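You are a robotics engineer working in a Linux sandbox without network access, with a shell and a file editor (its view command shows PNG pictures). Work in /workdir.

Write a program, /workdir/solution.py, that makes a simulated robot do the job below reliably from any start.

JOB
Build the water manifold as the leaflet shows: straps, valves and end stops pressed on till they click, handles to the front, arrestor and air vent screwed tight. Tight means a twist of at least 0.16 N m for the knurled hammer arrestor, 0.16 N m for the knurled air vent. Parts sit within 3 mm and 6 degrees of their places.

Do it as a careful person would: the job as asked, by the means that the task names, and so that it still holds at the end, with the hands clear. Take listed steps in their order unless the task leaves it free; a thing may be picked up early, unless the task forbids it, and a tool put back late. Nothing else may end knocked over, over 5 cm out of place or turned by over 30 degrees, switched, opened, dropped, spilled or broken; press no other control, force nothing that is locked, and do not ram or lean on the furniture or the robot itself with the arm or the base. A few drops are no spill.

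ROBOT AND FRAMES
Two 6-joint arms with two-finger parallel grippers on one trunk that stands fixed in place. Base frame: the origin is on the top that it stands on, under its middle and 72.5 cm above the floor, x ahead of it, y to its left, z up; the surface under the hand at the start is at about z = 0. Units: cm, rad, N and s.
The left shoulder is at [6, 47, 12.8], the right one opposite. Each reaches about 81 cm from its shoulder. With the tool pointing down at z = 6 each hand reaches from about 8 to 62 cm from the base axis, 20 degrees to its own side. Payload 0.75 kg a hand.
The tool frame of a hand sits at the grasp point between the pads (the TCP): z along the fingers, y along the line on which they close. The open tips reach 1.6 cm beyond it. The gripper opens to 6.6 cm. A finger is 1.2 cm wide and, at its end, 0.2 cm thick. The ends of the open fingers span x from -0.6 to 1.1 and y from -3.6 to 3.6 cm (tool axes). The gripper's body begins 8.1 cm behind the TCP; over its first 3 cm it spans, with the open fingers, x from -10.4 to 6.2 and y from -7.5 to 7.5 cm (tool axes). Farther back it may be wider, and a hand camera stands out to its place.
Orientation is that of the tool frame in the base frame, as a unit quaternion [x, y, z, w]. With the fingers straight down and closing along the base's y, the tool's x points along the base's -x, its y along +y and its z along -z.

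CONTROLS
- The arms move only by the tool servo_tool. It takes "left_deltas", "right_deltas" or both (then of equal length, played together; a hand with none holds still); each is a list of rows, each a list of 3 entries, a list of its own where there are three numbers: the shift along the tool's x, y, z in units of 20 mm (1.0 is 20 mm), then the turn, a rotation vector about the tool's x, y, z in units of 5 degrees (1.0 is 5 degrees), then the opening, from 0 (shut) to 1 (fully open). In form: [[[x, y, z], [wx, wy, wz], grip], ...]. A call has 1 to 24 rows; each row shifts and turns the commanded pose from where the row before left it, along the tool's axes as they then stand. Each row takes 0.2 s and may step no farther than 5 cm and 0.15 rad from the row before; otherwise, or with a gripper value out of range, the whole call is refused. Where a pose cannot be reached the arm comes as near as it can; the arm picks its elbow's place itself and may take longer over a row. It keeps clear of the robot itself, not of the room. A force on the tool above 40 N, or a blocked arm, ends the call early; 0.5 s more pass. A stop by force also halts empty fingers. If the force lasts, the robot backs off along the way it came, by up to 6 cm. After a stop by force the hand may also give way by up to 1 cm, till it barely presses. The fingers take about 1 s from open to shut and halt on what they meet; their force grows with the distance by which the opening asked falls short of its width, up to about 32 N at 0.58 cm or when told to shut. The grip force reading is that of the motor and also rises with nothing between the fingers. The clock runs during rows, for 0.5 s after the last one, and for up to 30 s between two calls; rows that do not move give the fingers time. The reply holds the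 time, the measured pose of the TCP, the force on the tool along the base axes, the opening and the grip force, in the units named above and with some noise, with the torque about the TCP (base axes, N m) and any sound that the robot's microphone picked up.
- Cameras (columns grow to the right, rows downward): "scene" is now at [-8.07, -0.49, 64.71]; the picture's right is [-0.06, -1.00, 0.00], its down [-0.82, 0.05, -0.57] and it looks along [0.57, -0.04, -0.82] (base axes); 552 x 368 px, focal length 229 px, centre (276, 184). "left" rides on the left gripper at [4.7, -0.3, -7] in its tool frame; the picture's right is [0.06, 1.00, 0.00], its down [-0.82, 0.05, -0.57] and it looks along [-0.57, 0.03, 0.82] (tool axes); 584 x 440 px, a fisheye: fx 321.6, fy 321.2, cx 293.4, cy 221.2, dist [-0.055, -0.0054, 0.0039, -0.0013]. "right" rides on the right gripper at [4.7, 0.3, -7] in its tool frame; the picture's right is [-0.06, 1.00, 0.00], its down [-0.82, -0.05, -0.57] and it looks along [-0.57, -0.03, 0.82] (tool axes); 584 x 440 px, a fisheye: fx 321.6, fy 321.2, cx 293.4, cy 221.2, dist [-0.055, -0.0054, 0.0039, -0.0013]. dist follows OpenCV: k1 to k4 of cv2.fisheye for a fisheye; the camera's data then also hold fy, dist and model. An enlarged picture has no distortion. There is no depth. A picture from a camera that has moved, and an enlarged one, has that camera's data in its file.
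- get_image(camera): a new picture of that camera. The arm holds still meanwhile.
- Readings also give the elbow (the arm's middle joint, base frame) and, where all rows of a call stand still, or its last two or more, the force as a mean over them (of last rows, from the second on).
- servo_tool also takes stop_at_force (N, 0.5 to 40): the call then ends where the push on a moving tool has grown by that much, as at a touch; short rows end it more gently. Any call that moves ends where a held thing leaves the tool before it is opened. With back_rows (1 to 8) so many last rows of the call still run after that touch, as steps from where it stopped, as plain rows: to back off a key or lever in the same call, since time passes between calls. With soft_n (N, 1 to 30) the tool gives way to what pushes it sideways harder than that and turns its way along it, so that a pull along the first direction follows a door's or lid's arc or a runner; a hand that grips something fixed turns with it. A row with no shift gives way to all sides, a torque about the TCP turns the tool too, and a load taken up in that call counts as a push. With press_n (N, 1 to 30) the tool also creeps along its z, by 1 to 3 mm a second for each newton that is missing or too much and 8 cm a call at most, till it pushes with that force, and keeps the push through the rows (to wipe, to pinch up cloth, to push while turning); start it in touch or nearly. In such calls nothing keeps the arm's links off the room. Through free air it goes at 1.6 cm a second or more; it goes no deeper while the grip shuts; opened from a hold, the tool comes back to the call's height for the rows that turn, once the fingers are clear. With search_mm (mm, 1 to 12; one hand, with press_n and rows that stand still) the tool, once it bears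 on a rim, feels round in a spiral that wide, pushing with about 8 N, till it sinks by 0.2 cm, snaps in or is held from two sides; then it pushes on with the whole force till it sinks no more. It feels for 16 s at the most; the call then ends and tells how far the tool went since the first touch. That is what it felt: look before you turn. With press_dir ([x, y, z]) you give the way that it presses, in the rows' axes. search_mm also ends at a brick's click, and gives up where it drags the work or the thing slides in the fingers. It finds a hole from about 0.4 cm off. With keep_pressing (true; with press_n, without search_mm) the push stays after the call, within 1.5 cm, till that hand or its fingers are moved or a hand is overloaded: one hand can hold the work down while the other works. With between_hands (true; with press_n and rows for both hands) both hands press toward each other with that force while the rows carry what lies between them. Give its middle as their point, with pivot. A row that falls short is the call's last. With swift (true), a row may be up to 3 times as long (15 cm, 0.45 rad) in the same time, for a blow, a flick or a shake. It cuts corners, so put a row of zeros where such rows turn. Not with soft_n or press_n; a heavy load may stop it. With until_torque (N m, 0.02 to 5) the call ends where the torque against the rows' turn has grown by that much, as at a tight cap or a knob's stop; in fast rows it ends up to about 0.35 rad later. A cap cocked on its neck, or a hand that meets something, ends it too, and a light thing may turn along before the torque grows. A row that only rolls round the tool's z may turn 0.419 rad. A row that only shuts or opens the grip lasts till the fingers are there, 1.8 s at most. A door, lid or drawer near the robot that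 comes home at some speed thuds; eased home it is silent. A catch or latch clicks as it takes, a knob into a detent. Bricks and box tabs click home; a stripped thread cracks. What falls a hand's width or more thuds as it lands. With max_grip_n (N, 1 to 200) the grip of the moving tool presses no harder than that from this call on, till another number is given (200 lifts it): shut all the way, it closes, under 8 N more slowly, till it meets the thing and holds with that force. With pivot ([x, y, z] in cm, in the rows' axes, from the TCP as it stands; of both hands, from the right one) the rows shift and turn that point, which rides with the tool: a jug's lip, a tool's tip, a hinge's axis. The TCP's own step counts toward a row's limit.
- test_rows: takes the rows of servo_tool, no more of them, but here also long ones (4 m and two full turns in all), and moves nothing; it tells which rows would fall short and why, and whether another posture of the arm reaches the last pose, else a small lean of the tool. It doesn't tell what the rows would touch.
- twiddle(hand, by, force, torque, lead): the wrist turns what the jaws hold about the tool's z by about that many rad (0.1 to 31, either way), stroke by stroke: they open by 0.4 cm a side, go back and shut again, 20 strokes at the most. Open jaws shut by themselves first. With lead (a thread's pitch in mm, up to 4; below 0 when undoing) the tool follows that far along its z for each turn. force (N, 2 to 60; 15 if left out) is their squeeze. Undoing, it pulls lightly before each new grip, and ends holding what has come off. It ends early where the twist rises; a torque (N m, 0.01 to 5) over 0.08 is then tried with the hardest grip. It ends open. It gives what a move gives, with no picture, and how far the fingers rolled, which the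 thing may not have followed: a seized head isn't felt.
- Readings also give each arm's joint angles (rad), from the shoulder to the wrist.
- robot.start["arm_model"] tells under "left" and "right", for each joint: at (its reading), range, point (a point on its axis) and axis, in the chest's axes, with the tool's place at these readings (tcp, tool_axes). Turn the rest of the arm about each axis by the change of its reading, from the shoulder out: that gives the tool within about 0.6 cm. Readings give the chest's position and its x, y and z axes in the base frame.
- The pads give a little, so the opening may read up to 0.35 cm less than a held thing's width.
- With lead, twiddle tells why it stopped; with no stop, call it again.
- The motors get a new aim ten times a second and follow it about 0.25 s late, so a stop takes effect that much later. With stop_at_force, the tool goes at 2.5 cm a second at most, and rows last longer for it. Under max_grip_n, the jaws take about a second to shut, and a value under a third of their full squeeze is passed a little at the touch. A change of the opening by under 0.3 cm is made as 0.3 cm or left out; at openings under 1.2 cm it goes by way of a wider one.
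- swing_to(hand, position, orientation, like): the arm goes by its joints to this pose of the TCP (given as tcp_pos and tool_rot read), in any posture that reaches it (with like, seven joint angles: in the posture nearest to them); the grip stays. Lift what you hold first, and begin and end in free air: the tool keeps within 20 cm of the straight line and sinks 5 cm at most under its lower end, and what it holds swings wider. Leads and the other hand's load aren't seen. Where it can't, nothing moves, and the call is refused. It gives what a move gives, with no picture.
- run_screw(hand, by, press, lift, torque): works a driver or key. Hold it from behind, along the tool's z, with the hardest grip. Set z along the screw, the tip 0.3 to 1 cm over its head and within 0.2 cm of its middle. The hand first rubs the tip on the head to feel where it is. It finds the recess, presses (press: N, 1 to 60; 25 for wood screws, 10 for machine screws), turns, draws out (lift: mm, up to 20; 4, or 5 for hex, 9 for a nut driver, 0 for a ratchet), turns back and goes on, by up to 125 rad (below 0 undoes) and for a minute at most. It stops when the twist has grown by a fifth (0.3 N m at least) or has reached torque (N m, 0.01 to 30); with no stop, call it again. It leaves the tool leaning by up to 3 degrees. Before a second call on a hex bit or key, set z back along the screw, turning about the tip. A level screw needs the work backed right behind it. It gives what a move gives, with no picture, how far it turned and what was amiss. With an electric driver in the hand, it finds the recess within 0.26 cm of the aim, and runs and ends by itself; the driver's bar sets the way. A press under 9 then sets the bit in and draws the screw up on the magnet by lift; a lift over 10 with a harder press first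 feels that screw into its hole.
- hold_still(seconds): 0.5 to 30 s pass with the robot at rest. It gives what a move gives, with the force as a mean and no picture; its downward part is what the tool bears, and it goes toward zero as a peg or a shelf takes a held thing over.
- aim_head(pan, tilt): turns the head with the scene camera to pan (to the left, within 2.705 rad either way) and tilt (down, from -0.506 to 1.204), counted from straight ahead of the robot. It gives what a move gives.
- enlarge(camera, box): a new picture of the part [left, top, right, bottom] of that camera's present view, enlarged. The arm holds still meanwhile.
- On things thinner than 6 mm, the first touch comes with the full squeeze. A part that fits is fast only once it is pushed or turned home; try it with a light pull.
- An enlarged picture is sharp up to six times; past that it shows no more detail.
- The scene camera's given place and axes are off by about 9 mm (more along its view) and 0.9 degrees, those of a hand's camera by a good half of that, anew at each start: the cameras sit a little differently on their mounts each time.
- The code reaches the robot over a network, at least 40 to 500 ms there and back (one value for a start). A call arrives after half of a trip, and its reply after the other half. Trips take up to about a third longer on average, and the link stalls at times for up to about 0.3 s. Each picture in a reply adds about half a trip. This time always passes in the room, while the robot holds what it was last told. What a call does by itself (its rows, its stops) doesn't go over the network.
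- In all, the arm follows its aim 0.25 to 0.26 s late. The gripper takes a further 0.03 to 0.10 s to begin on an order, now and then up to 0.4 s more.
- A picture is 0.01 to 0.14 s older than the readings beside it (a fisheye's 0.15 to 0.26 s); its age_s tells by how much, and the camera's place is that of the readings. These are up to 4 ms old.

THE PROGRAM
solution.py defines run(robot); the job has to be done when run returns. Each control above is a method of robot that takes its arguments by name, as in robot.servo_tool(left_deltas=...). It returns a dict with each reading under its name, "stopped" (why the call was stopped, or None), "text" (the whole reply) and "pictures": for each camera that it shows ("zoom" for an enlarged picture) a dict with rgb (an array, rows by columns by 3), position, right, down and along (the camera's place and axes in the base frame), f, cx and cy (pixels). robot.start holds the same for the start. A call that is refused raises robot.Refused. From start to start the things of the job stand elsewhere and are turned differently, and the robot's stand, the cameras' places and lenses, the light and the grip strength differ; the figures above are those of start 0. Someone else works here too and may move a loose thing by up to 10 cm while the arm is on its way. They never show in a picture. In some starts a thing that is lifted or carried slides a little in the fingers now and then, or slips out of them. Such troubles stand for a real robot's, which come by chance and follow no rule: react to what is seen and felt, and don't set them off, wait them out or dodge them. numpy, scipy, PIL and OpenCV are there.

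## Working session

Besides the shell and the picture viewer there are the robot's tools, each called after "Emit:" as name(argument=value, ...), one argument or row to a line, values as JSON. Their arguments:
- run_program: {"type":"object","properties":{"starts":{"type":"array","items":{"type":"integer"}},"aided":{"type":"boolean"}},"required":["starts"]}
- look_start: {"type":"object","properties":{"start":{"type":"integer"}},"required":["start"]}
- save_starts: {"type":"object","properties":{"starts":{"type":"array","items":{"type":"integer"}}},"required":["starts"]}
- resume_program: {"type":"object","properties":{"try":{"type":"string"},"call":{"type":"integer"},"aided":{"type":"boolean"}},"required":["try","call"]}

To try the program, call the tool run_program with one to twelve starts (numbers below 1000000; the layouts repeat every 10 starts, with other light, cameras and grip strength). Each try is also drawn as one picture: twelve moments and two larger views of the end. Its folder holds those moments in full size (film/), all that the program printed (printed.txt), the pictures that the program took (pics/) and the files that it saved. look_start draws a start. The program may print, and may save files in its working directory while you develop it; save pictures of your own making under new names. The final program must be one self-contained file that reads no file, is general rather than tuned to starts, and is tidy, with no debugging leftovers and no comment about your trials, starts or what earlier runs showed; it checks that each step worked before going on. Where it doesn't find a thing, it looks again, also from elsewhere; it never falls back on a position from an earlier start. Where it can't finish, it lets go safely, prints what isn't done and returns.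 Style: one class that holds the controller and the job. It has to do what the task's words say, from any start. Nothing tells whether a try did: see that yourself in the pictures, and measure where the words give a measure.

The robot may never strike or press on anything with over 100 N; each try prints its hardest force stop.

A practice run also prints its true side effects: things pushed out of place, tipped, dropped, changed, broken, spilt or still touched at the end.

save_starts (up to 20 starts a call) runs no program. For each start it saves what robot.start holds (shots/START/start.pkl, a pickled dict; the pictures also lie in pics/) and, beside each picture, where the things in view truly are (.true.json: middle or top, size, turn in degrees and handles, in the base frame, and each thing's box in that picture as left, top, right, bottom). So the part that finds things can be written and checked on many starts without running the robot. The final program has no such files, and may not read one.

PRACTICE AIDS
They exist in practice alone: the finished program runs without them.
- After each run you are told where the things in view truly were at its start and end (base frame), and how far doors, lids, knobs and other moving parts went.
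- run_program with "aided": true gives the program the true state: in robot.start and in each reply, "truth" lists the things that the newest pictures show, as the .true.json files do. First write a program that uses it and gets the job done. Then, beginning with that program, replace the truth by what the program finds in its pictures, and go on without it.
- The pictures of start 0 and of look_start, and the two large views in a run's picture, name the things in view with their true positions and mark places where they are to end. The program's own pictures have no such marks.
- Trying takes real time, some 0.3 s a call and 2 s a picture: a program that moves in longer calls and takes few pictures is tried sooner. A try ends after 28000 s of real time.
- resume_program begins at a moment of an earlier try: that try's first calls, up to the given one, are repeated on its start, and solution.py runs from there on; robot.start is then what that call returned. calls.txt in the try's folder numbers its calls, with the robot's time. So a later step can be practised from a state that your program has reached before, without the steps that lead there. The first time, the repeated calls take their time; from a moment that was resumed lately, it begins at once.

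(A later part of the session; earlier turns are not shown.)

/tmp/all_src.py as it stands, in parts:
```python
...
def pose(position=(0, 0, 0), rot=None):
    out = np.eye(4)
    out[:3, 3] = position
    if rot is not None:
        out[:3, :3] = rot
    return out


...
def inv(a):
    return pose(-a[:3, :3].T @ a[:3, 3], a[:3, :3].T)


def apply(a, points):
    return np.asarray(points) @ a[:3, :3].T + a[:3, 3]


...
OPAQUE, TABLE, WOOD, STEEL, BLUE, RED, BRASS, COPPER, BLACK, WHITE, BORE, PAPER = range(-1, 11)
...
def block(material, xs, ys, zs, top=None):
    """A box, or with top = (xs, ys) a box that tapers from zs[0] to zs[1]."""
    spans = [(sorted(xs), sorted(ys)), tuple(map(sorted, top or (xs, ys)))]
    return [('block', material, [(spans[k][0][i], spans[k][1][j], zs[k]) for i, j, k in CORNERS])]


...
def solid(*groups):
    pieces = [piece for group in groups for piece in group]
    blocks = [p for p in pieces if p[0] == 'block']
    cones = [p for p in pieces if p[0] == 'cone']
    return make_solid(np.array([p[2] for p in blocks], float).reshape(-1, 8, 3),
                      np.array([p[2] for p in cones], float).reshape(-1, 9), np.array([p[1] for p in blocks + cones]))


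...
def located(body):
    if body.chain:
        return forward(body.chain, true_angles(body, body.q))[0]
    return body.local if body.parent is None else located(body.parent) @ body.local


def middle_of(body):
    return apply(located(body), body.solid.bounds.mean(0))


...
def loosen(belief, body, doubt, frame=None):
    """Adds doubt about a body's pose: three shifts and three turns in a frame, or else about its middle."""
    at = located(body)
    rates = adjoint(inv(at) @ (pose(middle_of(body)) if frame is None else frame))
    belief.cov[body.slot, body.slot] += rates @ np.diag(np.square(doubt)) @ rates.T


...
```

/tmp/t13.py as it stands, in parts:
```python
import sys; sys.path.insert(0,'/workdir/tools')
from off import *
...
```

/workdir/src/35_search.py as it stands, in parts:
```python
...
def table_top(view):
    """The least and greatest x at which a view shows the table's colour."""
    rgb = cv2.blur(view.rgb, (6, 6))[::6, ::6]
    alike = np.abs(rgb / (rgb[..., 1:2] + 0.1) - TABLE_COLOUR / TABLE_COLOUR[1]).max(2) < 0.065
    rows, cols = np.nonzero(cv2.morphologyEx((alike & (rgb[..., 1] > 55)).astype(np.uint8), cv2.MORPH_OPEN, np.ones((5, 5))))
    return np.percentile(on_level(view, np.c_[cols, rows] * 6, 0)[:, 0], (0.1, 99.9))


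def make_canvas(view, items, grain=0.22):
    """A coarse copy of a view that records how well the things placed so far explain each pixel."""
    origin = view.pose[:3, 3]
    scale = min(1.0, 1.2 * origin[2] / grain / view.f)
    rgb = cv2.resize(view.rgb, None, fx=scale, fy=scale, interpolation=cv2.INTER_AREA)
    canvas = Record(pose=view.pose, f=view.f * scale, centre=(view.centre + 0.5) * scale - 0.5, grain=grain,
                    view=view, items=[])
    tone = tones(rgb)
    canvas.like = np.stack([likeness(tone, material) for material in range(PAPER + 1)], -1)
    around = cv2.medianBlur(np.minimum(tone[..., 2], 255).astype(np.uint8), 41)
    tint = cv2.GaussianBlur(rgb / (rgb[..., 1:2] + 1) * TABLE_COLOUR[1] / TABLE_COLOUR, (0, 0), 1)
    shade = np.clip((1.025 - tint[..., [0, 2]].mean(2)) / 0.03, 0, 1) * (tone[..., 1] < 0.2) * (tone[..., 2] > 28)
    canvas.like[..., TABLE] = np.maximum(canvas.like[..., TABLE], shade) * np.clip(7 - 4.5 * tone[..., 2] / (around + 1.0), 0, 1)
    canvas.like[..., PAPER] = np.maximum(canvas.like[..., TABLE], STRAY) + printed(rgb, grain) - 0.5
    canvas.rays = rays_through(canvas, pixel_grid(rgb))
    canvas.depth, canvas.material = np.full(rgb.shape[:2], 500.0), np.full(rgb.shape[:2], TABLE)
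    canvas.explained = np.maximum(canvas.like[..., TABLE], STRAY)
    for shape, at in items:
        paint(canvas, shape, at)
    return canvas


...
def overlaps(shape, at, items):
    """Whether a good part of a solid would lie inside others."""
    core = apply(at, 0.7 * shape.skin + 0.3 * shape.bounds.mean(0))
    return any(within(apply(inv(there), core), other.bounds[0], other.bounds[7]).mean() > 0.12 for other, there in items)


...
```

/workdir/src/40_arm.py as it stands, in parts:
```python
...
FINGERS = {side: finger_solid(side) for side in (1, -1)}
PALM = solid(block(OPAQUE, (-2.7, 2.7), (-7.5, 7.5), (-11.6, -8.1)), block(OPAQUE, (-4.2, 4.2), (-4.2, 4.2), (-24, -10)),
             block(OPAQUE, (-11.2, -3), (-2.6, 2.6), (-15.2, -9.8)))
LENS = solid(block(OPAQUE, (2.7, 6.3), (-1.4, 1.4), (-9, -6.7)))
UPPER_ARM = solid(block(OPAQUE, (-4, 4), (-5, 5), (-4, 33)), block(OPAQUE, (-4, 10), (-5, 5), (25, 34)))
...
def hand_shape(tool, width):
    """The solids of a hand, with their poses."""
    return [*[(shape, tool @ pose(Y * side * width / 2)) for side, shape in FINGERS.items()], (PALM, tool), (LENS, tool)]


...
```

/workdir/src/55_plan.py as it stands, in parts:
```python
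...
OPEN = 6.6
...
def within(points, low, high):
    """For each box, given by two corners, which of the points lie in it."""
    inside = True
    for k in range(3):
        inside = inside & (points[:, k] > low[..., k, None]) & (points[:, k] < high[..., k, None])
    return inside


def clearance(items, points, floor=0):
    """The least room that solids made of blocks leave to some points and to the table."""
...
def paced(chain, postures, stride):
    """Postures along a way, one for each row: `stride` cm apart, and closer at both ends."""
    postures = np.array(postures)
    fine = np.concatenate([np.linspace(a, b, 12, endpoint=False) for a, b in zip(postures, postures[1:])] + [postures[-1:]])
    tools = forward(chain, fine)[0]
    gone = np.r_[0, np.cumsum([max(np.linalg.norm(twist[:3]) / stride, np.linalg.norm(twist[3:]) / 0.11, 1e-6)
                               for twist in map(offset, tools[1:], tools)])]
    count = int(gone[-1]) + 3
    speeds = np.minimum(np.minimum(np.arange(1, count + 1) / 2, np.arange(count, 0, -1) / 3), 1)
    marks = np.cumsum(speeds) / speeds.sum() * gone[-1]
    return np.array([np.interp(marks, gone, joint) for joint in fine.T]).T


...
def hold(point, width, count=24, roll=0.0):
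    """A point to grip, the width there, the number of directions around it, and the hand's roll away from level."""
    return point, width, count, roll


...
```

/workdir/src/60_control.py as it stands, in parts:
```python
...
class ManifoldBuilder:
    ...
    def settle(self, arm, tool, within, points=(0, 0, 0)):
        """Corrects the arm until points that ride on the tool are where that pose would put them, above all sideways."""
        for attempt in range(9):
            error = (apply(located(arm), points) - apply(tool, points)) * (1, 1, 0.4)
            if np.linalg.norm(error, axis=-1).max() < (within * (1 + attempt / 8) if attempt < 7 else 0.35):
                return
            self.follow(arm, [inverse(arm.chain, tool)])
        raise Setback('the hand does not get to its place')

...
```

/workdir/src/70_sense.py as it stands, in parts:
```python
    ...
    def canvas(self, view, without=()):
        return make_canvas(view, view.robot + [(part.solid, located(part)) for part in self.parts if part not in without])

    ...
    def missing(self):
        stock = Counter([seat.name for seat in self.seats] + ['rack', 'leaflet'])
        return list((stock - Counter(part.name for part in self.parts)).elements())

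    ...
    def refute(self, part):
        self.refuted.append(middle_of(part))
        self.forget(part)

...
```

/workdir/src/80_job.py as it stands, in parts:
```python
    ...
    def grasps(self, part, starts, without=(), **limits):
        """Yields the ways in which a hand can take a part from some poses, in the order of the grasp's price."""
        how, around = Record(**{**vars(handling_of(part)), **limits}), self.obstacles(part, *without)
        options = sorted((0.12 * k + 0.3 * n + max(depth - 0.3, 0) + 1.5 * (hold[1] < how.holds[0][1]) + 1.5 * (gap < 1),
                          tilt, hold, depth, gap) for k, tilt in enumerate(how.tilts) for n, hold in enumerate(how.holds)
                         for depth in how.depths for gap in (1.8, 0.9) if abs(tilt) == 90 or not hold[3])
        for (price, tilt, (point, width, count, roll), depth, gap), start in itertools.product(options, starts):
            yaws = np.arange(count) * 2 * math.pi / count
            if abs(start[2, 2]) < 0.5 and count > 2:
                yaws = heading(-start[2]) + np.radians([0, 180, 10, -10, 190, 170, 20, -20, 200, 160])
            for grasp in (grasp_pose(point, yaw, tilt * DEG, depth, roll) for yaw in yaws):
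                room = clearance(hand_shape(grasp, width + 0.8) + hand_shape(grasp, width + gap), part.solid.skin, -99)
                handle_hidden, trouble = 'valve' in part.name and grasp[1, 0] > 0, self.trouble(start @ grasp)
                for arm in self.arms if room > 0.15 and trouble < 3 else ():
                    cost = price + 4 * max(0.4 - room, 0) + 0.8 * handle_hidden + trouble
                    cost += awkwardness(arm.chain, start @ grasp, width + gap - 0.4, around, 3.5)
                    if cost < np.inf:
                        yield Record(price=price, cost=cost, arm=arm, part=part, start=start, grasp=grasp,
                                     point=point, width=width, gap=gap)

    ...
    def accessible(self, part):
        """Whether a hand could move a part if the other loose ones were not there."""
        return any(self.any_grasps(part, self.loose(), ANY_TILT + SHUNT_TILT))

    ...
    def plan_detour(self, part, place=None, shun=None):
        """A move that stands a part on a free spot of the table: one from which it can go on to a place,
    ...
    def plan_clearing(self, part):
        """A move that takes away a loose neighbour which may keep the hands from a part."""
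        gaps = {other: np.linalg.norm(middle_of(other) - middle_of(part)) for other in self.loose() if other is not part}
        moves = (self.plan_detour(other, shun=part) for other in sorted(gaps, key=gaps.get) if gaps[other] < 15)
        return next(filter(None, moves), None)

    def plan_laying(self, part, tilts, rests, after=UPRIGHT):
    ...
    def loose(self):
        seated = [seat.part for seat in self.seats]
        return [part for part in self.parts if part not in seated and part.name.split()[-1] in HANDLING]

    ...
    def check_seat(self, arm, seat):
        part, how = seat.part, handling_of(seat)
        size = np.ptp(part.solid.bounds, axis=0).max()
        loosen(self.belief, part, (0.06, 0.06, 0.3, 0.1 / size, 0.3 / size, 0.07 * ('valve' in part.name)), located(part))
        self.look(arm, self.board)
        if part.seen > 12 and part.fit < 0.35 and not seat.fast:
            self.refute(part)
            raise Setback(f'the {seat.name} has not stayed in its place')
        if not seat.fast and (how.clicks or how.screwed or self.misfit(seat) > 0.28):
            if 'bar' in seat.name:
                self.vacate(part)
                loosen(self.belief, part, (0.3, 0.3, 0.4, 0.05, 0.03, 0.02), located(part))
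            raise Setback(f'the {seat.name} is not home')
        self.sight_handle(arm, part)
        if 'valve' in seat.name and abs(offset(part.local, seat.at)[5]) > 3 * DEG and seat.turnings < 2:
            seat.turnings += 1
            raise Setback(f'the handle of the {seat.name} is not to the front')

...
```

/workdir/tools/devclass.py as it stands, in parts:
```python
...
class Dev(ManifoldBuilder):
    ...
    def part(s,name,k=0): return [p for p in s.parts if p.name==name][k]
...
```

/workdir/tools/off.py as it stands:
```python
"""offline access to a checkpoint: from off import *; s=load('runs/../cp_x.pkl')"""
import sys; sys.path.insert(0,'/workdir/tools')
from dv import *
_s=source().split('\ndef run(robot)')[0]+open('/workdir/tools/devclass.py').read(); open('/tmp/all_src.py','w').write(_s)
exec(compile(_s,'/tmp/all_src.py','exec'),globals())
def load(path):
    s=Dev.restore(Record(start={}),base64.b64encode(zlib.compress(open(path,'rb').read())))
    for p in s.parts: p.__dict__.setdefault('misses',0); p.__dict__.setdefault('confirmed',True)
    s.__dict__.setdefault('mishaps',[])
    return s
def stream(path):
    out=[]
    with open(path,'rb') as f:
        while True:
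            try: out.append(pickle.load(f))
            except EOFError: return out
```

```bash
cd /workdir && cat src/70_sense.py
```

```text
    # ------------------------------------------------------------ looking

    def picture(self, camera, box=None):
        if box is None:
            return self.call('get_image', camera=camera)['pictures'][camera]
        return self.call('enlarge', camera=camera, box=[int(v) for v in box])['pictures']['zoom']

    def hand_view(self, arm):
        return balanced(make_view(self.picture(arm.side, WIDE), located(arm.camera)), arm.camera)

    def panorama(self):
        """A sharp view of the whole work area from the head."""
        whole = self.picture('scene')
        self.head.local = camera_pose(whole)
        corners = project(make_view(whole, self.head.local), [(-6, 40, 0), (-6, -40, 0), (58, 45, 10), (58, -45, 10)])
        low, high = np.maximum(corners.min(0), 0), np.minimum(corners.max(0), whole['rgb'].shape[1::-1])
        spans = [((a, (a + b) / 2 + 2), ((a + b) / 2 - 2, b)) for a, b in zip(low, high)]
        tiles = [self.picture('scene', (xs[0], ys[0], xs[1], ys[1])) for xs, ys in itertools.product(*spans)]
        return balanced(make_view(mosaic(whole, tiles), located(self.scene)), self.scene)

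    def hiding(self, camera):
        """The parts of the robot that may stand in a camera's way."""
        return self.fixtures + [item for arm in self.arms if arm.camera is not camera
                                for item in arm_shape(arm.chain, true_angles(arm, arm.q), arm.width)]

    def shown(self, camera):
        return self.parts + (camera.parent.fingers if camera.parent.chain else [])

    def canvas(self, view, without=()):
        return make_canvas(view, view.robot + [(part.solid, located(part)) for part in self.parts if part not in without])

    def match(self, view, camera, rough=(), guess=0):
        """Brings the belief into line with a view; notes for each part how much shows and how well it matched."""
        shown = self.shown(camera)
        wanted = [body for body in shown if body.name != 'leaflet' or camera is self.scene]
        counts, shares = register(self.belief, view, camera, shown, self.hiding(camera), wanted, rough, guess)
        for body, count, share in zip(shown, counts, shares):
            body.seen, body.fit = count, share
            if camera is not self.scene and count > 12 and share > 0.4:
                body.confirmed = True
        view.pose = located(camera)
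        view.robot = self.hiding(camera) + [(body.solid, located(body)) for body in shown if body not in self.parts]

    def family(self, part):
        return [other for other in self.parts if rides_on(other, part)]

    def agreement(self, part=None, default=1.0):
        """How well a part with all that it bears, or else all parts, matched the last view, if enough showed."""
        family = self.family(part) if part else self.parts
        seen = sum(other.seen for other in family)
        return sum(other.seen * other.fit for other in family) / seen if seen > 12 else default

    def orient(self, view, arm):
        """Matches a view of a hand's camera that may be far from where it is read, from several first guesses
        at how it is rolled. Returns whether the view could be made out."""
        before, rough, scores = memo(self.belief), [arm.fingers, self.parts], {}
        roll = view.pose[:3, 2] @ sensitivity(self.belief, arm.camera)[3:]
        deviation = self.belief.cov @ roll / math.sqrt(roll @ self.belief.cov @ roll)
        for count in (0, 0.7, -0.7, 1.4, -1.4, 2.1, -2.1, 2.8, -2.8, 3.5, -3.5):
            self.match(view, arm.camera, rough, count * deviation)
            scores[count] = self.agreement(default=0 if count else 1)
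            if scores[count] > 0.56:
                return True
            recall(self.belief, before)
        best = max(scores, key=scores.get)
        if scores[best] > 0.45:
            self.match(view, arm.camera, rough, best * deviation)
        return scores[best] > 0.45

    def unsettle(self, part, shift):
        """Allows for a part having slid by about so much, in the fingers or on what it stands on."""
        if part.parent in self.arms:
            loosen(self.belief, part, (shift, 0.02, shift, 0.005, shift / 4, 0.01), located(part.parent))
        else:
            size = np.ptp(part.solid.bounds, axis=0).max()
            loosen(self.belief, part, (shift, shift, 0.01, 0.002, 0.002, 2 * shift / size))

    def match_widely(self, view, camera, needed):
        """Matches a view; needed parts that fit it badly are also sought farther off."""
        before = memo(self.belief)
        self.match(view, camera)
        for part in needed:
            score, after = self.agreement(part), memo(self.belief)
            if score < 0.9:
                recall(self.belief, before)
                self.unsettle(part, 0.8)
                self.match(view, camera, [self.family(part)])
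                if self.agreement(part, 0) < score + 0.08:
                    recall(self.belief, after)

    def look(self, arm, *needed, enough=0.42):
        """Matches a new picture of a hand's camera. It is a setback if the needed parts are not found in it,
        or the load on its way to them."""
        view = self.hand_view(arm)
        needed = [part for part in (arm.load, *needed) if part]
        for part in needed:
            self.unsettle(part, 0.15 if part is arm.load else 0.04)
        before = memo(self.belief)
        bars = {part: middle_of(part) for part in needed if 'bar' in part.name and part is not arm.load}
        self.match_widely(view, arm.camera, needed)
        for part in needed if needed != [arm.load] else ():
            least = 0.3 if part is arm.load else enough
            if part is self.board:
                least *= min(sum(other.seen for other in self.family(part)) / 150, 1)
            if self.agreement(part) < least:
                recall(self.belief, before)
                if part not in (arm.load, self.board):
                    self.refute(part)
                raise Setback(f'the {part.name} is not where it was thought to be')
        if any(np.linalg.norm(middle_of(bar) - expected) > 0.7 for bar, expected in bars.items()):
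            raise Setback('a bar has been moved, and its stubs could be mistaken for one another')
        self.stale |= any(part.seen > 25 and part.fit < 0.2 for part in self.loose())

    def sight_handle(self, arm, part):
        """Has a look from above at a standing valve if it is not clear which way its handle points.
        Returns whether the hand has moved for that."""
        doubt = math.sqrt(self.belief.cov[part.slot, part.slot][5, 5])
        if 'valve' in part.name and not is_lying(part) and doubt > 1.3 * DEG:
            for tool in self.viewpoints(arm, middle_of(part), heading(located(part)[:3, 1]), 22):
                self.travel(arm, tool)
                self.look(arm, self.board if rides_on(part, self.board) else part)
                return True
        return False

    # ------------------------------------------------------------ finding the parts

    @property
    def board(self):
        return self.seats[0].part

    def next_seat(self):
        return next((seat for seat in self.seats if not seat.done), None)

    def missing(self):
        stock = Counter([seat.name for seat in self.seats] + ['rack', 'leaflet'])
        return list((stock - Counter(part.name for part in self.parts)).elements())

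    def add_part(self, name, at, parent, doubt):
        part = add_body(self.belief, np.zeros(6), name=name, solid=KINDS[name].solid, local=at, seen=0, fit=0,
                        confirmed=False, misses=0)
        attach(self.belief, part, parent, at, doubt)
        self.parts.append(part)
        return part

    def vacate(self, part):
        for seat in self.seats:
            if seat.part is part:
                seat.part, seat.fast, seat.done = None, False, False

    def forget(self, part):
        for other in self.family(part):
            self.parts.remove(other)
            self.vacate(other)
        for arm in self.arms:
            if arm.load is part:
                arm.load = None

    def refute(self, part):
        self.refuted.append(middle_of(part))
        self.forget(part)

    def is_refuted(self, name, at):
        return any(np.linalg.norm(apply(at, KINDS[name].solid.bounds.mean(0)) - spot) < 1.2 for spot in self.refuted)

    def seek(self, view, camera):
        """Searches a view for the parts that are missing, the large ones first."""
        self.seek_kinds(view, camera, ['board'])
        self.seek_kinds(view, camera, ['blue bar', 'red bar', 'rack'])
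        self.seek_in_rack(view, camera)
        self.seek_kinds(view, camera, ['leaflet'])
        self.seek_kinds(view, camera, HANDLING)
        self.seek_on_seat(view, camera)

    def seek_kinds(self, view, camera, kinds):
        """Searches the table for missing parts of some kinds."""
        def possible(points):
            x, (far, wide) = points[..., 0], (100, 30) if 'leaflet' in kinds else (66, 52)
            allowed = (x > -12) & (x < far) & (np.abs(points[..., 1]) < wide)
            return allowed * np.where((x > self.edges[0]) & (x < self.edges[1]), 1, 0.4)

        names = [name for name in self.missing() if name in kinds or name.split()[-1] in kinds]
        if self.refuted and camera is not self.scene:  # one view can't tell how a fallen part lies
            names = [name for name in names if name.split()[-1] not in HANDLING]
        if not names:
            return
        standing = [(part.solid, located(part)) for part in self.parts if part.name not in ('board', 'leaflet')]
        for name, at in search([self.canvas(view)], names, possible, standing):
            if camera is not self.scene or not self.is_refuted(name, at):
                part = self.add_part(name, at, None, ON_TABLE * (0.5 if kinds is HANDLING else 1.5))
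                if name == 'board':
                    self.seats[0].part, self.seats[0].done = part, True
        self.match(view, camera)

    def seek_around(self, views, spot):
        """Searches views of a spot from several sides for missing parts, however they lie."""
        names = [name for name in self.missing() if name.split()[-1] in HANDLING]
        standing = [(part.solid, located(part)) for part in self.loose() if handling_of(part).slim]
        for name, at in search([self.canvas(view) for view in views], names,
                               lambda points: np.linalg.norm((points - spot)[..., :2], axis=-1) < 17, standing):
            flat = any(np.allclose(at[2], rest[2]) for rest, _ in KINDS[name].rests)
            self.add_part(name, at, None, ON_TABLE * 0.3 if flat else LEANING).confirmed = True

    def seek_on_seat(self, view, camera):
        """Tells whether a missing part has landed on the seat that it was meant for."""
        seat = self.next_seat()
        if seat and seat.base and seat.base.part and not seat.part and seat.name in self.missing() and 'bar' not in seat.name:
            canvases, shape = [self.canvas(view)], KINDS[seat.name].solid
            tried = [lifted(at, height) for at in spun(shape, place_of(seat), 12 if 'valve' in seat.name else 1)
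                     for height in (0.2, 1)]
            at, sure = appraise(canvases, shape, max(tried, key=lambda at: gain_of(canvases, shape, at)))
            if sure > SURE and gain_of(canvases, shape, at) > 1.5:
                seat.part = self.add_part(seat.name, at, seat.base.part, (0.1, 0.1, 0.4, 0.02, 0.02, 0.1))
                self.match(view, camera)

    def seek_in_rack(self, view, camera):
        """Tells in which holes of the rack the missing pipes stand."""
        names = {name for name in self.missing() if 'pipe' in name}
        for rack in [part for part in self.parts if part.name == 'rack' and names]:
            canvas = self.canvas(view)
            options = [(gain_of([canvas], KINDS[name].solid, at), name, at)
                       for name in names for at in located(rack) @ HOLES if not self.is_refuted(name, at)]
            for gain, name, at in sorted(options, key=lambda option: -option[0]):
                pipes = [(pipe.solid, located(pipe)) for pipe in self.family(rack) if pipe is not rack]
                if gain > 0.5 and name in self.missing() and not overlaps(KINDS[name].solid, at, pipes):
                    self.add_part(name, at, rack, (0.05, 0.05, 0.02, 0.01, 0.01, 0))
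            self.match(view, camera)

    def refind_board(self, view):
        """Finds the board, with all that is on it, near where it stood."""
        board, family = self.board, self.family(self.board)
        world = compose([(part.solid, inv(located(board)) @ located(part)) for part in family])
        whole = kind(make_solid(world.blocks, world.cones, world.material[:-1]), WOOD,
                     (turned(Z, heading(located(board)[:3, 0]) - 45 * DEG), 90))
        canvas = self.canvas(view, family)
        at = proposals(canvas, whole, project(canvas, middle_of(board)).astype(int), 0)
        if at:
            attach(self.belief, board, None, at[0], ON_TABLE)
            self.match(view, self.scene)

    def drop_absent(self, least):
        """Gives up the loose parts that matched the last view badly."""
        fast = [seat.part for seat in self.seats if seat.done] + [arm.load for arm in self.arms]
        for part in list(self.parts):
            if part in self.parts and part not in fast and self.agreement(part) < least:
                self.forget(part)

    def survey(self):
        """Checks with the head's camera that all is where it is thought to be, and searches for what is not."""
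        view = self.panorama()
        self.match_widely(view, self.scene, [self.board] if self.board else [])
        if not self.parts:
            self.edges = table_top(view)
        if self.board and self.agreement(self.board) < 0.35:
            self.refind_board(view)
        self.drop_absent(0.33)
        self.seek(view, self.scene)
        self.stale = False

    def inspect(self, arm, tool, opening=OPEN):
        """Looks over the table from a pose of a hand, for parts that have gone and for those that are missing.
        Returns the view if it could be made out."""
        arm.grip = opening
        self.travel(arm, tool)
        view = self.hand_view(arm)
        if not self.orient(view, arm):
            return None
        self.drop_absent(0.3)
        self.seek(view, arm.camera)
        return view

    def viewpoints(self, arm, target, bearing, distance=33):
        """Yields tool poses from which a hand's camera looks down at a point, the nearest to a bearing first."""
        points = self.obstacles()
        for turn, slant in itertools.product((0, 45, -45, 90, -90, 135, -135, 180), (15, 30)):
            camera = pose(target) @ turned(Z, bearing + turn * DEG) @ turned(Y, -slant * DEG) @ pose(Z * distance)
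            tool = camera @ pose(rot=np.c_[Y, X, -Z]) @ inv(arm.camera.local)
            q = inverse(arm.chain, tool)
            if ease(arm.chain, q) > 0.1 and room_at(arm.chain, q, OPEN, points) > 1.9:
                yield tool

    def outlooks(self, spot, bearing=0):
        """An empty hand, and the poses from which it is to look at a spot: one, or three once things have strayed."""
        ways = [(arm, [] if arm.load else list(self.viewpoints(arm, spot, bearing)))
                for arm in self.arms[::1 if spot[1] > 0 else -1]]
        arm, options = max(ways, key=lambda way: min(len(way[1]), 3))
        tools = options[:1]
        while self.refuted and len(tools) < min(len(options), 3):
            tools.append(max(options, key=lambda tool: min(np.linalg.norm((tool - other)[:3, 3]) for other in tools)))
        return arm, tools

    def examine(self, spot, arm, tools):
        views = list(filter(None, [self.inspect(arm, tool) for tool in tools]))
        if self.refuted and views:
            self.seek_around(views, spot)

    def confirm(self):
        """Looks from nearby at the loose parts that only the head's camera has seen."""
        for part in self.loose():
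            if part in self.parts and not part.confirmed:
                arm, tools = self.outlooks(middle_of(part))
                if tools and self.refuted and not part.parent:
                    self.refute(part)
                self.examine(middle_of(part), arm, tools)
                if part in self.parts and not part.confirmed and (tools and part.seen > 12 or not self.accessible(part)):
                    self.refute(part)

    def hunt(self, name):
        """Looks for a missing part with the hands' cameras, all over the table and from two sides."""
        last = self.refuted[-1] if self.refuted else np.array([10, 0, 0])
        spots = [np.array([x, y, 0.0]) for x in (10, 28, 46) for y in (-32, -11, 11, 32)]
        spots.sort(key=lambda spot: np.linalg.norm(spot - last))
        for bearing, spot in itertools.product([0] if self.refuted else (0, math.pi), [last * (1, 1, 0)] + spots):
            if name in self.missing():
                self.examine(spot, *self.outlooks(spot, bearing))

    def calibrate(self, arm):
        """Lets a hand's camera see the table from two places, which shows how the arm's readings are off."""
        side, seen = math.copysign(1, arm.chain.shoulder[1]), 0
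        for x, y, z, yaw, tilt in ((22, 14, 23, 50, 0), (24, 26, 18, 20, 20), (26, 20, 25, 35, 10), (28, 8, 25, 20, 0)):
            tool = pose((x, side * y, z)) @ turned(Z, -side * yaw * DEG) @ turned(Y, -tilt * DEG) @ DOWN
            if seen < 2 and self.inspect(arm, tool, 3.6 if seen else OPEN):
                seen += 1
```

```bash
cd /workdir && cat tools/ed.py && cat > /tmp/ed39.py <<'EOF'
import sys
sys.path.insert(0, '/workdir/tools')
def sub(f, a, b):
    p = f'/workdir/src/{f}'
    s = open(p).read()
    assert s.count(a) == 1, (f, a, s.count(a))
    open(p, 'w').write(s.replace(a, b))

sub('80_job.py', '''        options = sorted((0.12 * k + 0.3 * n + max(depth - 0.3, 0) + 1.5 * (hold[1] < how.holds[0][1]) + 1.5 * (gap < 1),
                          tilt, hold, depth, gap) for k, tilt in enumerate(how.tilts) for n, hold in enumerate(how.holds)
                         for depth in how.depths for gap in (1.8, 0.9) if abs(tilt) == 90 or not hold[3])
''', '''        usual = how.holds[0][1]
        options = sorted((0.12 * k + 0.3 * n + max(depth - 0.3, 0) + 1.5 * (hold[1] != usual) + 1.5 * (gap < 1),
                          tilt, hold, depth, gap)
                         for k, tilt in enumerate(how.tilts) for n, hold in enumerate(how.holds)
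                         for depth in how.depths for gap in (1.8, 0.9) if abs(tilt) == 90 or not hold[3])
''')
sub('80_job.py', '''                room = clearance(hand_shape(grasp, width + 0.8) + hand_shape(grasp, width + gap), part.solid.skin, -99)
''', '''                hands = [item for more in (0.8, gap) for item in hand_shape(grasp, min(width + more, OPEN))]
                room = clearance(hands, part.solid.skin, -99)
''')
sub('80_job.py', '''        gaps = {other: np.linalg.norm(middle_of(other) - middle_of(part)) for other in self.loose() if other is not part}
        moves = (self.plan_detour(other, shun=part) for other in sorted(gaps, key=gaps.get) if gaps[other] < 15)
        return next(filter(None, moves), None)
''', '''        gaps = {other: np.linalg.norm(middle_of(other) - middle_of(part)) for other in self.loose()}
        near = [other for other in sorted(gaps, key=gaps.get) if other is not part and gaps[other] < 15]
        return next(filter(None, (self.plan_detour(other, shun=part) for other in near)), None)
''')
sub('80_job.py', '''        loosen(self.belief, part, (0.06, 0.06, 0.3, 0.1 / size, 0.3 / size, 0.07 * ('valve' in part.name)), located(part))
''', '''        doubt = (0.06, 0.06, 0.3, 0.1 / size, 0.3 / size, 0.07 * ('valve' in part.name))
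        loosen(self.belief, part, doubt, located(part))
''')
sub('35_search.py', '''    rows, cols = np.nonzero(cv2.morphologyEx((alike & (rgb[..., 1] > 55)).astype(np.uint8), cv2.MORPH_OPEN, np.ones((5, 5))))
''', '''    alike &= rgb[..., 1] > 55
    rows, cols = np.nonzero(cv2.morphologyEx(alike.astype(np.uint8), cv2.MORPH_OPEN, np.ones((5, 5))))
''')
sub('35_search.py', '''    canvas.like[..., TABLE] = np.maximum(canvas.like[..., TABLE], shade) * np.clip(7 - 4.5 * tone[..., 2] / (around + 1.0), 0, 1)
''', '''    dull = np.clip(7 - 4.5 * tone[..., 2] / (around + 1.0), 0, 1)
    canvas.like[..., TABLE] = np.maximum(canvas.like[..., TABLE], shade) * dull
''')
sub('35_search.py', '''    return any(within(apply(inv(there), core), other.bounds[0], other.bounds[7]).mean() > 0.12 for other, there in items)
''', '''    return any(within(apply(inv(there), core), *other.bounds[[0, 7]]).mean() > 0.12 for other, there in items)
''')
sub('40_arm.py', '''PALM = solid(block(OPAQUE, (-2.7, 2.7), (-7.5, 7.5), (-11.6, -8.1)), block(OPAQUE, (-4.2, 4.2), (-4.2, 4.2), (-24, -10)),
''', '''PALM = solid(block(OPAQUE, (-2.7, 2.7), (-7.5, 7.5), (-11.6, -8.1)),
             block(OPAQUE, (-4.2, 4.2), (-4.2, 4.2), (-24, -10)),
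''')
sub('40_arm.py', '''    return [*[(shape, tool @ pose(Y * side * width / 2)) for side, shape in FINGERS.items()], (PALM, tool), (LENS, tool)]
''', '''    fingers = [(shape, tool @ pose(Y * side * width / 2)) for side, shape in FINGERS.items()]
    return [*fingers, (PALM, tool), (LENS, tool)]
''')
sub('55_plan.py', '''    fine = np.concatenate([np.linspace(a, b, 12, endpoint=False) for a, b in zip(postures, postures[1:])] + [postures[-1:]])
''', '''    legs = [np.linspace(a, b, 12, endpoint=False) for a, b in zip(postures, postures[1:])]
    fine = np.concatenate([*legs, postures[-1:]])
''')
sub('60_control.py', '''        """Corrects the arm until points that ride on the tool are where that pose would put them, above all sideways."""
''', '''        """Corrects the arm until points on the tool are where that pose would put them, above all sideways."""
''')
sub('70_sense.py', '''        return make_canvas(view, view.robot + [(part.solid, located(part)) for part in self.parts if part not in without])
''', '''        parts = [(part.solid, located(part)) for part in self.parts if part not in without]
        return make_canvas(view, view.robot + parts)
''')
sub('70_sense.py', '''        if seat and seat.base and seat.base.part and not seat.part and seat.name in self.missing() and 'bar' not in seat.name:
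''', '''        vacant = seat and seat.base and seat.base.part and not seat.part
        if vacant and seat.name in self.missing() and 'bar' not in seat.name:
''')
sub('70_sense.py', '''                if part in self.parts and not part.confirmed and (tools and part.seen > 12 or not self.accessible(part)):
                    self.refute(part)
''', '''                doubtful = part in self.parts and not part.confirmed
                if doubtful and (tools and part.seen > 12 or not self.accessible(part)):
                    self.refute(part)
''')
EOF
python3 /tmp/ed39.py && awk 'length>120 {print FILENAME": "FNR": "length}' src/*.py; cat tools/build.py; cat tools/devclass.py; cat /tmp/t13.py | head -60
```

```text
def sub(path,old,new,count=1):
    s=open(path).read(); assert s.count(old)>=1,(path,old); open(path,'w').write(s.replace(old,new,count))
def between(path,a,b,new):
    s=open(path).read(); i=s.index(a); j=s.index(b,i) if b else len(s); open(path,'w').write(s[:i]+new+s[j:])
"""build.py [dev] [experiment.py] [checkpoint.pkl] -> solution.py"""
import sys,zlib,base64; sys.path.insert(0,'/workdir/tools')
from dv import source
s=source()
if len(sys.argv)>1:
    s=s.split('\ndef run(robot)')[0]+open('/workdir/tools/devclass.py').read()
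    for a in sys.argv[1:]:
        if a.endswith('.pkl'): s+='\nBLOB='+repr(base64.b64encode(zlib.compress(open(a,'rb').read())))+'\n'
        if a.endswith('.py'): s+=open(a).read()
compile(s,'solution.py','exec'); open('/workdir/solution.py','w').write(s); print(len(s.splitlines()),'lines')


# ======== DEV
import pickle, time, zlib, base64, sys, traceback
np.set_printoptions(precision=2, suppress=True, linewidth=220)
import types
sys.modules['devrec']=types.ModuleType('devrec'); sys.modules['devrec'].Record=Record; Record.__module__='devrec'
def overlay(view,items,wanted=None,spacing=4,col=(255,0,255)):
    w=compose(items); e=visible_edges(view,w,list(range(len(items))) if wanted is None else wanted,spacing,1.0)
    im=np.clip(view.rgb*1.25,0,255).astype(np.uint8)
    q=np.round(project(view,e.point)).astype(int); im[q[:,1],q[:,0]]=col
    return im
def tw(t): return np.r_[t[:3],t[3:]/DEG]
def ls(t): return '['+' '.join(f'{v:.2f}' for v in t)+']'
class Dev(ManifoldBuilder):
    n=0; t=0; truth=None; view=None; seat=None
    def say(s,*a):
        with open('log.txt','a') as f: print(f'[{s.n} {s.t:.0f}s]',*a,file=f)
    def call(s,control,**k):
        s.n+=1; r=super().call(control,**k); s.t=r.get('t',s.t); s.truth=r.get('truth',s.truth)
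        if 't' in r:
            s.r={a:b for a,b in r.items() if a!='pictures'}
            keep=' | '.join(l for l in r['text'].split('\n') if not l.startswith(('t:','left_','right_','left joints','right joints','chest','head pan','stopped')) and 'stops so far' not in l)
            if r['stopped'] or keep.strip() and not keep.startswith('All'): s.say('  >',control,r['stopped'] or '',keep[:200],r.get('heard',''))
        return r
    def draw(s,view,camera):
        shown=s.shown(camera); view.pose=located(camera)
        im=overlay(view,[(b.solid,located(b)) for b in shown]+s.hiding(camera),list(range(len(shown))))
        cv2.imwrite(f'ov_{s.n:04d}_{camera.name}.jpg',im[:,:,::-1],[cv2.IMWRITE_JPEG_QUALITY,88])
    def hand_view(s,arm): s.view=super().hand_view(arm); return s.view
    def panorama(s): s.view=super().panorama(); return s.view
    def poor(s,lim=0.5): return ' '.join(f'{b.name.replace(" ","_")}:{b.seen:.0f}/{b.fit:.2f}' for b in s.parts if b.seen>12 and b.fit<lim and b.name!='leaflet')
    def match_widely(s,view,camera,needed):
        super().match_widely(view,camera,needed); s.last=[round(float(s.agreement(p)),2) for p in needed]
    def look(s,arm,*needed,**k):
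        l0=arm.load.local.copy() if arm.load else None; n0=[located(p) for p in needed]; load=arm.load
        try: super().look(arm,*needed,**k)
        except Setback: s.say('  failed look',s.last); raise
        finally:
            s.draw(s.view,arm.camera)
            s.say('  look',' '.join(f'{p.name.replace(" ","_")} {sum(o.seen for o in s.family(p)):.0f}/{s.agreement(p):.2f}'+(f' moved {ls(tw(offset(located(p),a)))}' if np.abs(offset(located(p),a)[:3]).max()>0.25 else '') for p,a in zip(needed,n0)),
                  f'load {load.seen:.0f}/{load.fit:.2f} '+(f'slid {ls(tw(offset(inv(l0),inv(load.local))))}' if np.abs(offset(load.local,l0)[:3]).max()>0.25 else '') if load else '','| poor',s.poor())
    def survey(s):
        t0=time.process_time(); super().survey(); s.draw(s.view,s.scene); s.say('SURVEY',f'{time.process_time()-t0:.0f}s missing',s.missing(),'poor',s.poor(0.55))
    def seek(s,view,camera):
        super().seek(view,camera); s.draw(view,camera)
    def add_part(s,name,at,*a):
        p=super().add_part(name,at,*a); s.say('  found',name,ls(middle_of(p)),'up',round(at[2,2],1),'yaw',round(heading(at[:3,0])/DEG)); return p
    def forget(s,part): s.say('  forget',part.name,ls(middle_of(part)),f'{part.seen:.0f}/{part.fit:.2f}'); super().forget(part)
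    def pick(s,move):
        g=move.grasp; s.say('PICK',move.part.name,ls(middle_of(move.part)),move.arm.side,f'cost {move.cost:.2f} tilt {math.degrees(math.atan2(-g[2,0],-g[2,2])):.0f} h {move.point} w {move.width} gap {move.gap} hid {int(g[1,0]>0)}','flip' if not np.allclose(move.start,located(move.part),atol=0.5) else '','to',ls(move.goal[:3,3]))
        super().pick(move); s.say('  in hand',ls(tw(offset(inv(move.part.local),g))),'w',move.arm.width,'grip',s.r[move.arm.side+'_gripper_force'])
    def settle(s,arm,tool,*a):
        n=s.n; super().settle(arm,tool,*a); s.say('  settled',s.n-n,ls(tw(offset(located(arm),tool))))
    def press(s,arm,force,rows,**k):
        a=located(arm); r=super().press(arm,force,rows,**k)
        if 'until_torque' in k: s.say(f'  stroke {len(rows)} rows, off {ls(tw(offset(located(arm),a)))} T {arm.twist:.2f} F',s.r[arm.side+'_wrist_force'],'q',ls(arm.q),r)
        else: s.say('  press',force,k or '','went',ls(tw(offset(located(arm),a))),'over',round(s.height_over(arm,place_of(s.seat)),2) if arm.load else '','F',s.r[arm.side+'_wrist_force'],'w',arm.width)
        return r
    def push(s,arm,force):
        a=located(arm); super().push(arm,force)
        s.say('  push',force,'went',ls(tw(offset(located(arm),a))),'F',s.r[arm.side+'_wrist_force'],'T',s.r[arm.side+'_ft_torque'],'w',arm.width,'q',ls(arm.q))
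    def plan_stroke(s,part):
        m=super().plan_stroke(part); g=m.grasp; s.say('STROKE',m.arm.side,len(m.run),f'tilt {math.degrees(math.atan2(-g[2,0],-g[2,2])):.0f}'); return m
    def examine(s,spot,arm,tools): s.say('INSPECT',ls(spot),arm.side,len(tools)); super().examine(spot,arm,tools)
    def seek_around(s,views,spot):
        names={id(k.solid):n for n,k in KINDS.items()}; t0=time.process_time()
        pickle.dump(dict(spot=spot,missing=s.missing(),parts=[(p.name,located(p),p in s.loose()) for p in s.parts],truth=s.truth,
            views=[dict(pose=v.pose,f=v.f,centre=v.centre,robot=v.robot,rgb=cv2.imencode('.png',np.clip(v.rgb*200,0,65535).astype(np.uint16))[1]) for v in views]),open(f'ex_{s.n:04d}.pkl','wb')) if s.missing() else 0
        super().seek_around(views,spot); s.say(f'  around {time.process_time()-t0:.0f}s missing',s.missing())
        for k,v in enumerate(views):
            im=overlay(v,[(b.solid,located(b)) for b in s.parts]+v.robot,list(range(len(s.parts))))
            cv2.imwrite(f'ex_{s.n:04d}_{k}.jpg',im[:,:,::-1],[cv2.IMWRITE_JPEG_QUALITY,88])
    def turn_over(s,part): s.say('TURN OVER',part.name); super().turn_over(part)
    def sight_handle(s,arm,part):
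        sd=lambda: math.sqrt(s.belief.cov[part.slot,part.slot][5,5])/DEG
        a,y=sd(),heading(located(part)[:3,0]); r=super().sight_handle(arm,part)
        if 'valve' in part.name: s.say(f'  handle sd {a:.1f}',f'SIGHT -> {sd():.1f} turned {wrap(heading(located(part)[:3,0])-y)/DEG:.1f}' if r else '')
        return r
    def put_down(s,arm,*a):
        s.say('PUT DOWN',arm.load.name); super().put_down(arm,*a)
    def tighten(s,arm):
        q=arm.q[5]; r=super().tighten(arm); s.say(f'  tighten {arm.q[5]-q:.2f} T {arm.twist:.2f} F',s.r[arm.side+'_wrist_force'],r); return r
    def fill(s,seat):
        s.seat=seat; s.say('FILL',s.seats.index(seat),seat.name)
        try: super().fill(seat)
        except Setback as e: s.say('SETBACK',e); raise
        s.say('DONE',seat.name,f'misfit {s.misfit(seat):.2f}',ls(tw(offset(seat.part.local,seat.at))),f'{seat.part.seen:.0f}/{seat.part.fit:.2f}')
    def recover(s,*a):
        try: super().recover(*a)
        except Setback as e: s.say('SETBACK in recover',e); raise
    def attempt(s,seat):
        if seat.tries<4: s.checkpoint(f'{s.seats.index(seat):02d}')
        return super().attempt(seat)
    def checkpoint(s,tag):
        d={a:b for a,b in s.__dict__.items() if a not in('robot','view','prepare')}
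        things=[b for b in s.belief.bodies if b.__dict__.get('name') in KINDS]
        for p in things: p.solid=None
        pickle.dump(d,open(f'cp_{tag}_{s.n}.pkl','wb'))
        for p in things: p.solid=KINDS[p.name].solid
    @classmethod
    def restore(cls,robot,blob):
        s=cls.__new__(cls); s.__dict__.update(pickle.loads(zlib.decompress(base64.b64decode(blob)))); s.robot=robot
        for p in s.belief.bodies:
            if p.__dict__.get('name') in KINDS: p.solid=KINDS[p.name].solid
        for a in s.arms:
            for f,sh in zip(a.fingers,FINGERS.values()): f.solid=sh
        s.prepare=lambda: None
        return s
    def part(s,name,k=0): return [p for p in s.parts if p.name==name][k]
    def state(s,tag,arm,ref=None):
        s.say(tag,arm.side,'tcp',located(arm)[:3,3],'' if ref is None else ('off',tw(offset(located(arm),ref)).round(2).tolist()),'F',s.r[arm.side+'_wrist_force'],'T',s.r[arm.side+'_ft_torque'],'w',arm.width,s.r[arm.side+'_gripper_force'])
def run(robot):
    s=Dev.restore(robot,BLOB) if 'BLOB' in globals() else Dev(robot)
    try: s.build()
    except Exception: s.say(traceback.format_exc()); raise
import sys; sys.path.insert(0,'/workdir/tools')
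from off import *
os.chdir('/tmp')
def tilt(g): return round(math.degrees(math.atan2(math.hypot(g[0,2],g[1,2]),-g[2,2])))
def chain(s,part,seat):
    t=time.time(); out=[]
    for k in range(4):
        if m:=s.plan_fitting(part,s.ways_up(part),place_of(seat)): out.append(f'fit{m.cost:.1f}/{tilt(m.grasp)}/{m.width}'); break
        m=s.plan_detour(part,place_of(seat)); w='detour'
        if not m: m=s.plan_shunt(part); w='shunt'
        if not m: out.append('NONE acc=%s'%s.accessible(part)); break
        out.append(f'{w}{m.cost:.1f}/{tilt(m.grasp)}/{m.width}'); part.local=m.goal
    print(part.name,*out,f'{time.time()-t:.0f}s',flush=True)
def put(s,name,mid,z,x):
    for p in s.loose():
        if p.name==name: s.forget(p)
    z=unit(np.array(z,float)); x=unit(x-z*(z@x)); at=pose(rot=np.c_[x,np.cross(z,x),z]); at=pose(np.array(mid)-apply(at,KINDS[name].solid.bounds.mean(0)))@at
    return s.add_part(name,at,None,LEANING)
if __name__=='__main__':
  R='/workdir/runs/035_start'
  if sys.argv[1]=='0':
    s=load(R+'161/cp_01_73.pkl'); chain(s,put(s,'blue bar',(37.33,-2.27,2.16),(-0.86,-0.04,0.51),(0.04,-1,0)),s.seats[1])
    s=load(R+'161/cp_01_38.pkl'); s.part('red bar').local=pose((42.78,-4,0))@turned(Z,-84*DEG); chain(s,put(s,'blue bar',(37.33,-2.27,2.16),(-0.86,-0.04,0.51),(0.04,-1,0)),s.seats[1])
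    s=load(R+'160/cp_02_116.pkl'); chain(s,put(s,'red bar',(41.7,1.7,2.16),(-0.86,0,0.51),(0,-1,0)),s.seats[2])
    s=load(R+'160/cp_02_116.pkl'); chain(s,put(s,'red bar',(46,1.7,1.28),(1,0,0),(0,-1,0)),s.seats[2])
    s=load(R+'160/cp_02_116.pkl'); chain(s,put(s,'red bar',(46,1.7,1.28),(-1,0,0),(0,-1,0)),s.seats[2])
  else:
    s=load(R+'169/cp_10_654.pkl'); chain(s,put(s,'blue valve',(17.9,5.2,2.98),(0,1,0),(-0.29,0,0.96)),s.seats[10])
    s=load(R+'169/cp_10_654.pkl'); chain(s,put(s,'blue valve',(17.9,-2,2.98),(0,1,0),(-0.29,0,0.96)),s.seats[10])
    s=load(R+'169/cp_08_396.pkl'); chain(s,put(s,'blue valve',(17.9,-2,2.98),(0,1,0),(-0.29,0,0.96)),s.seats[8])
    s=load(R+'169/cp_05_240.pkl'); chain(s,put(s,'vent',(27.6,-16.1,2.4),(0.9,-0.27,-0.35),(0,0.76,-0.65)),s.seats[5])
```

```bash
cd /workdir && python3 tools/build.py dev && export OMP_NUM_THREADS=1 && (timeout 500 python3 /tmp/t13.py 0 > /tmp/o0.txt 2>&1 & timeout 500 python3 /tmp/t13.py 1 > /tmp/o1.txt 2>&1 & timeout 500 python3 tools/prep.py runs/038_start187 > /tmp/o2.txt 2>&1; wait); tail -n 12 /tmp/o0.txt /tmp/o1.txt /tmp/o2.txt
```

```text
2347 lines
==> /tmp/o0.txt <==
blue bar fit4.5/30/1.54 2s
blue bar fit4.7/30/1.54 3s
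red bar detour4.3/55/1.54 fit3.3/30/1.54 10s
red bar shunt3.9/90/2.5 detour4.1/55/1.54 fit4.2/20/1.54 9s
red bar shunt3.2/75/1.54 detour4.6/55/1.54 fit3.3/30/1.54 12s

==> /tmp/o1.txt <==
blue valve NONE acc=False 24s
blue valve NONE acc=False 24s
blue valve NONE acc=False 21s
vent shunt0.8/90/3.56 detour1.9/50/3.56 fit0.4/15/3.56 10s

==> /tmp/o2.txt <==
12 left 0.74 2.1s [-0.19  0.79 -1.01 -0.65 -3.18  2.  ] fingers [(57, np.float64(0.8)), (56, np.float64(0.84))] [0.97 1.   0.85] 1.2107633
14 left 0.69 1.1s [-0.24  1.41 -0.8  -0.71 -3.31  1.88] fingers [(61, np.float64(0.81)), (60, np.float64(0.83))] [0.97 1.   0.85] 1.0455261
17 right 0.72 3.1s [ 1.23  0.83 -0.45 -9.31  0.9  -1.13] fingers [(57, np.float64(0.72)), (59, np.float64(0.83))] [0.97 1.   0.89] 0.98351365
19 right 0.74 0.7s [ 1.71  1.62 -0.17 -9.54  0.88 -0.2 ] fingers [(63, np.float64(0.8)), (63, np.float64(0.83))] [0.97 1.   0.89] 0.9453486
21 right 0.73 0.7s [ 1.69  1.08 -0.86 -9.1   0.98 -0.36] fingers [(56, np.float64(0.84)), (60, np.float64(0.86))] [0.97 1.   0.89] 1.056156
23 right 0.76 0.4s [ 1.95  0.99 -0.71 -9.1   1.29 -0.05] fingers [(57, np.float64(0.87)), (15, np.float64(0.87))] [0.97 1.   0.89] 0.9492384
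```

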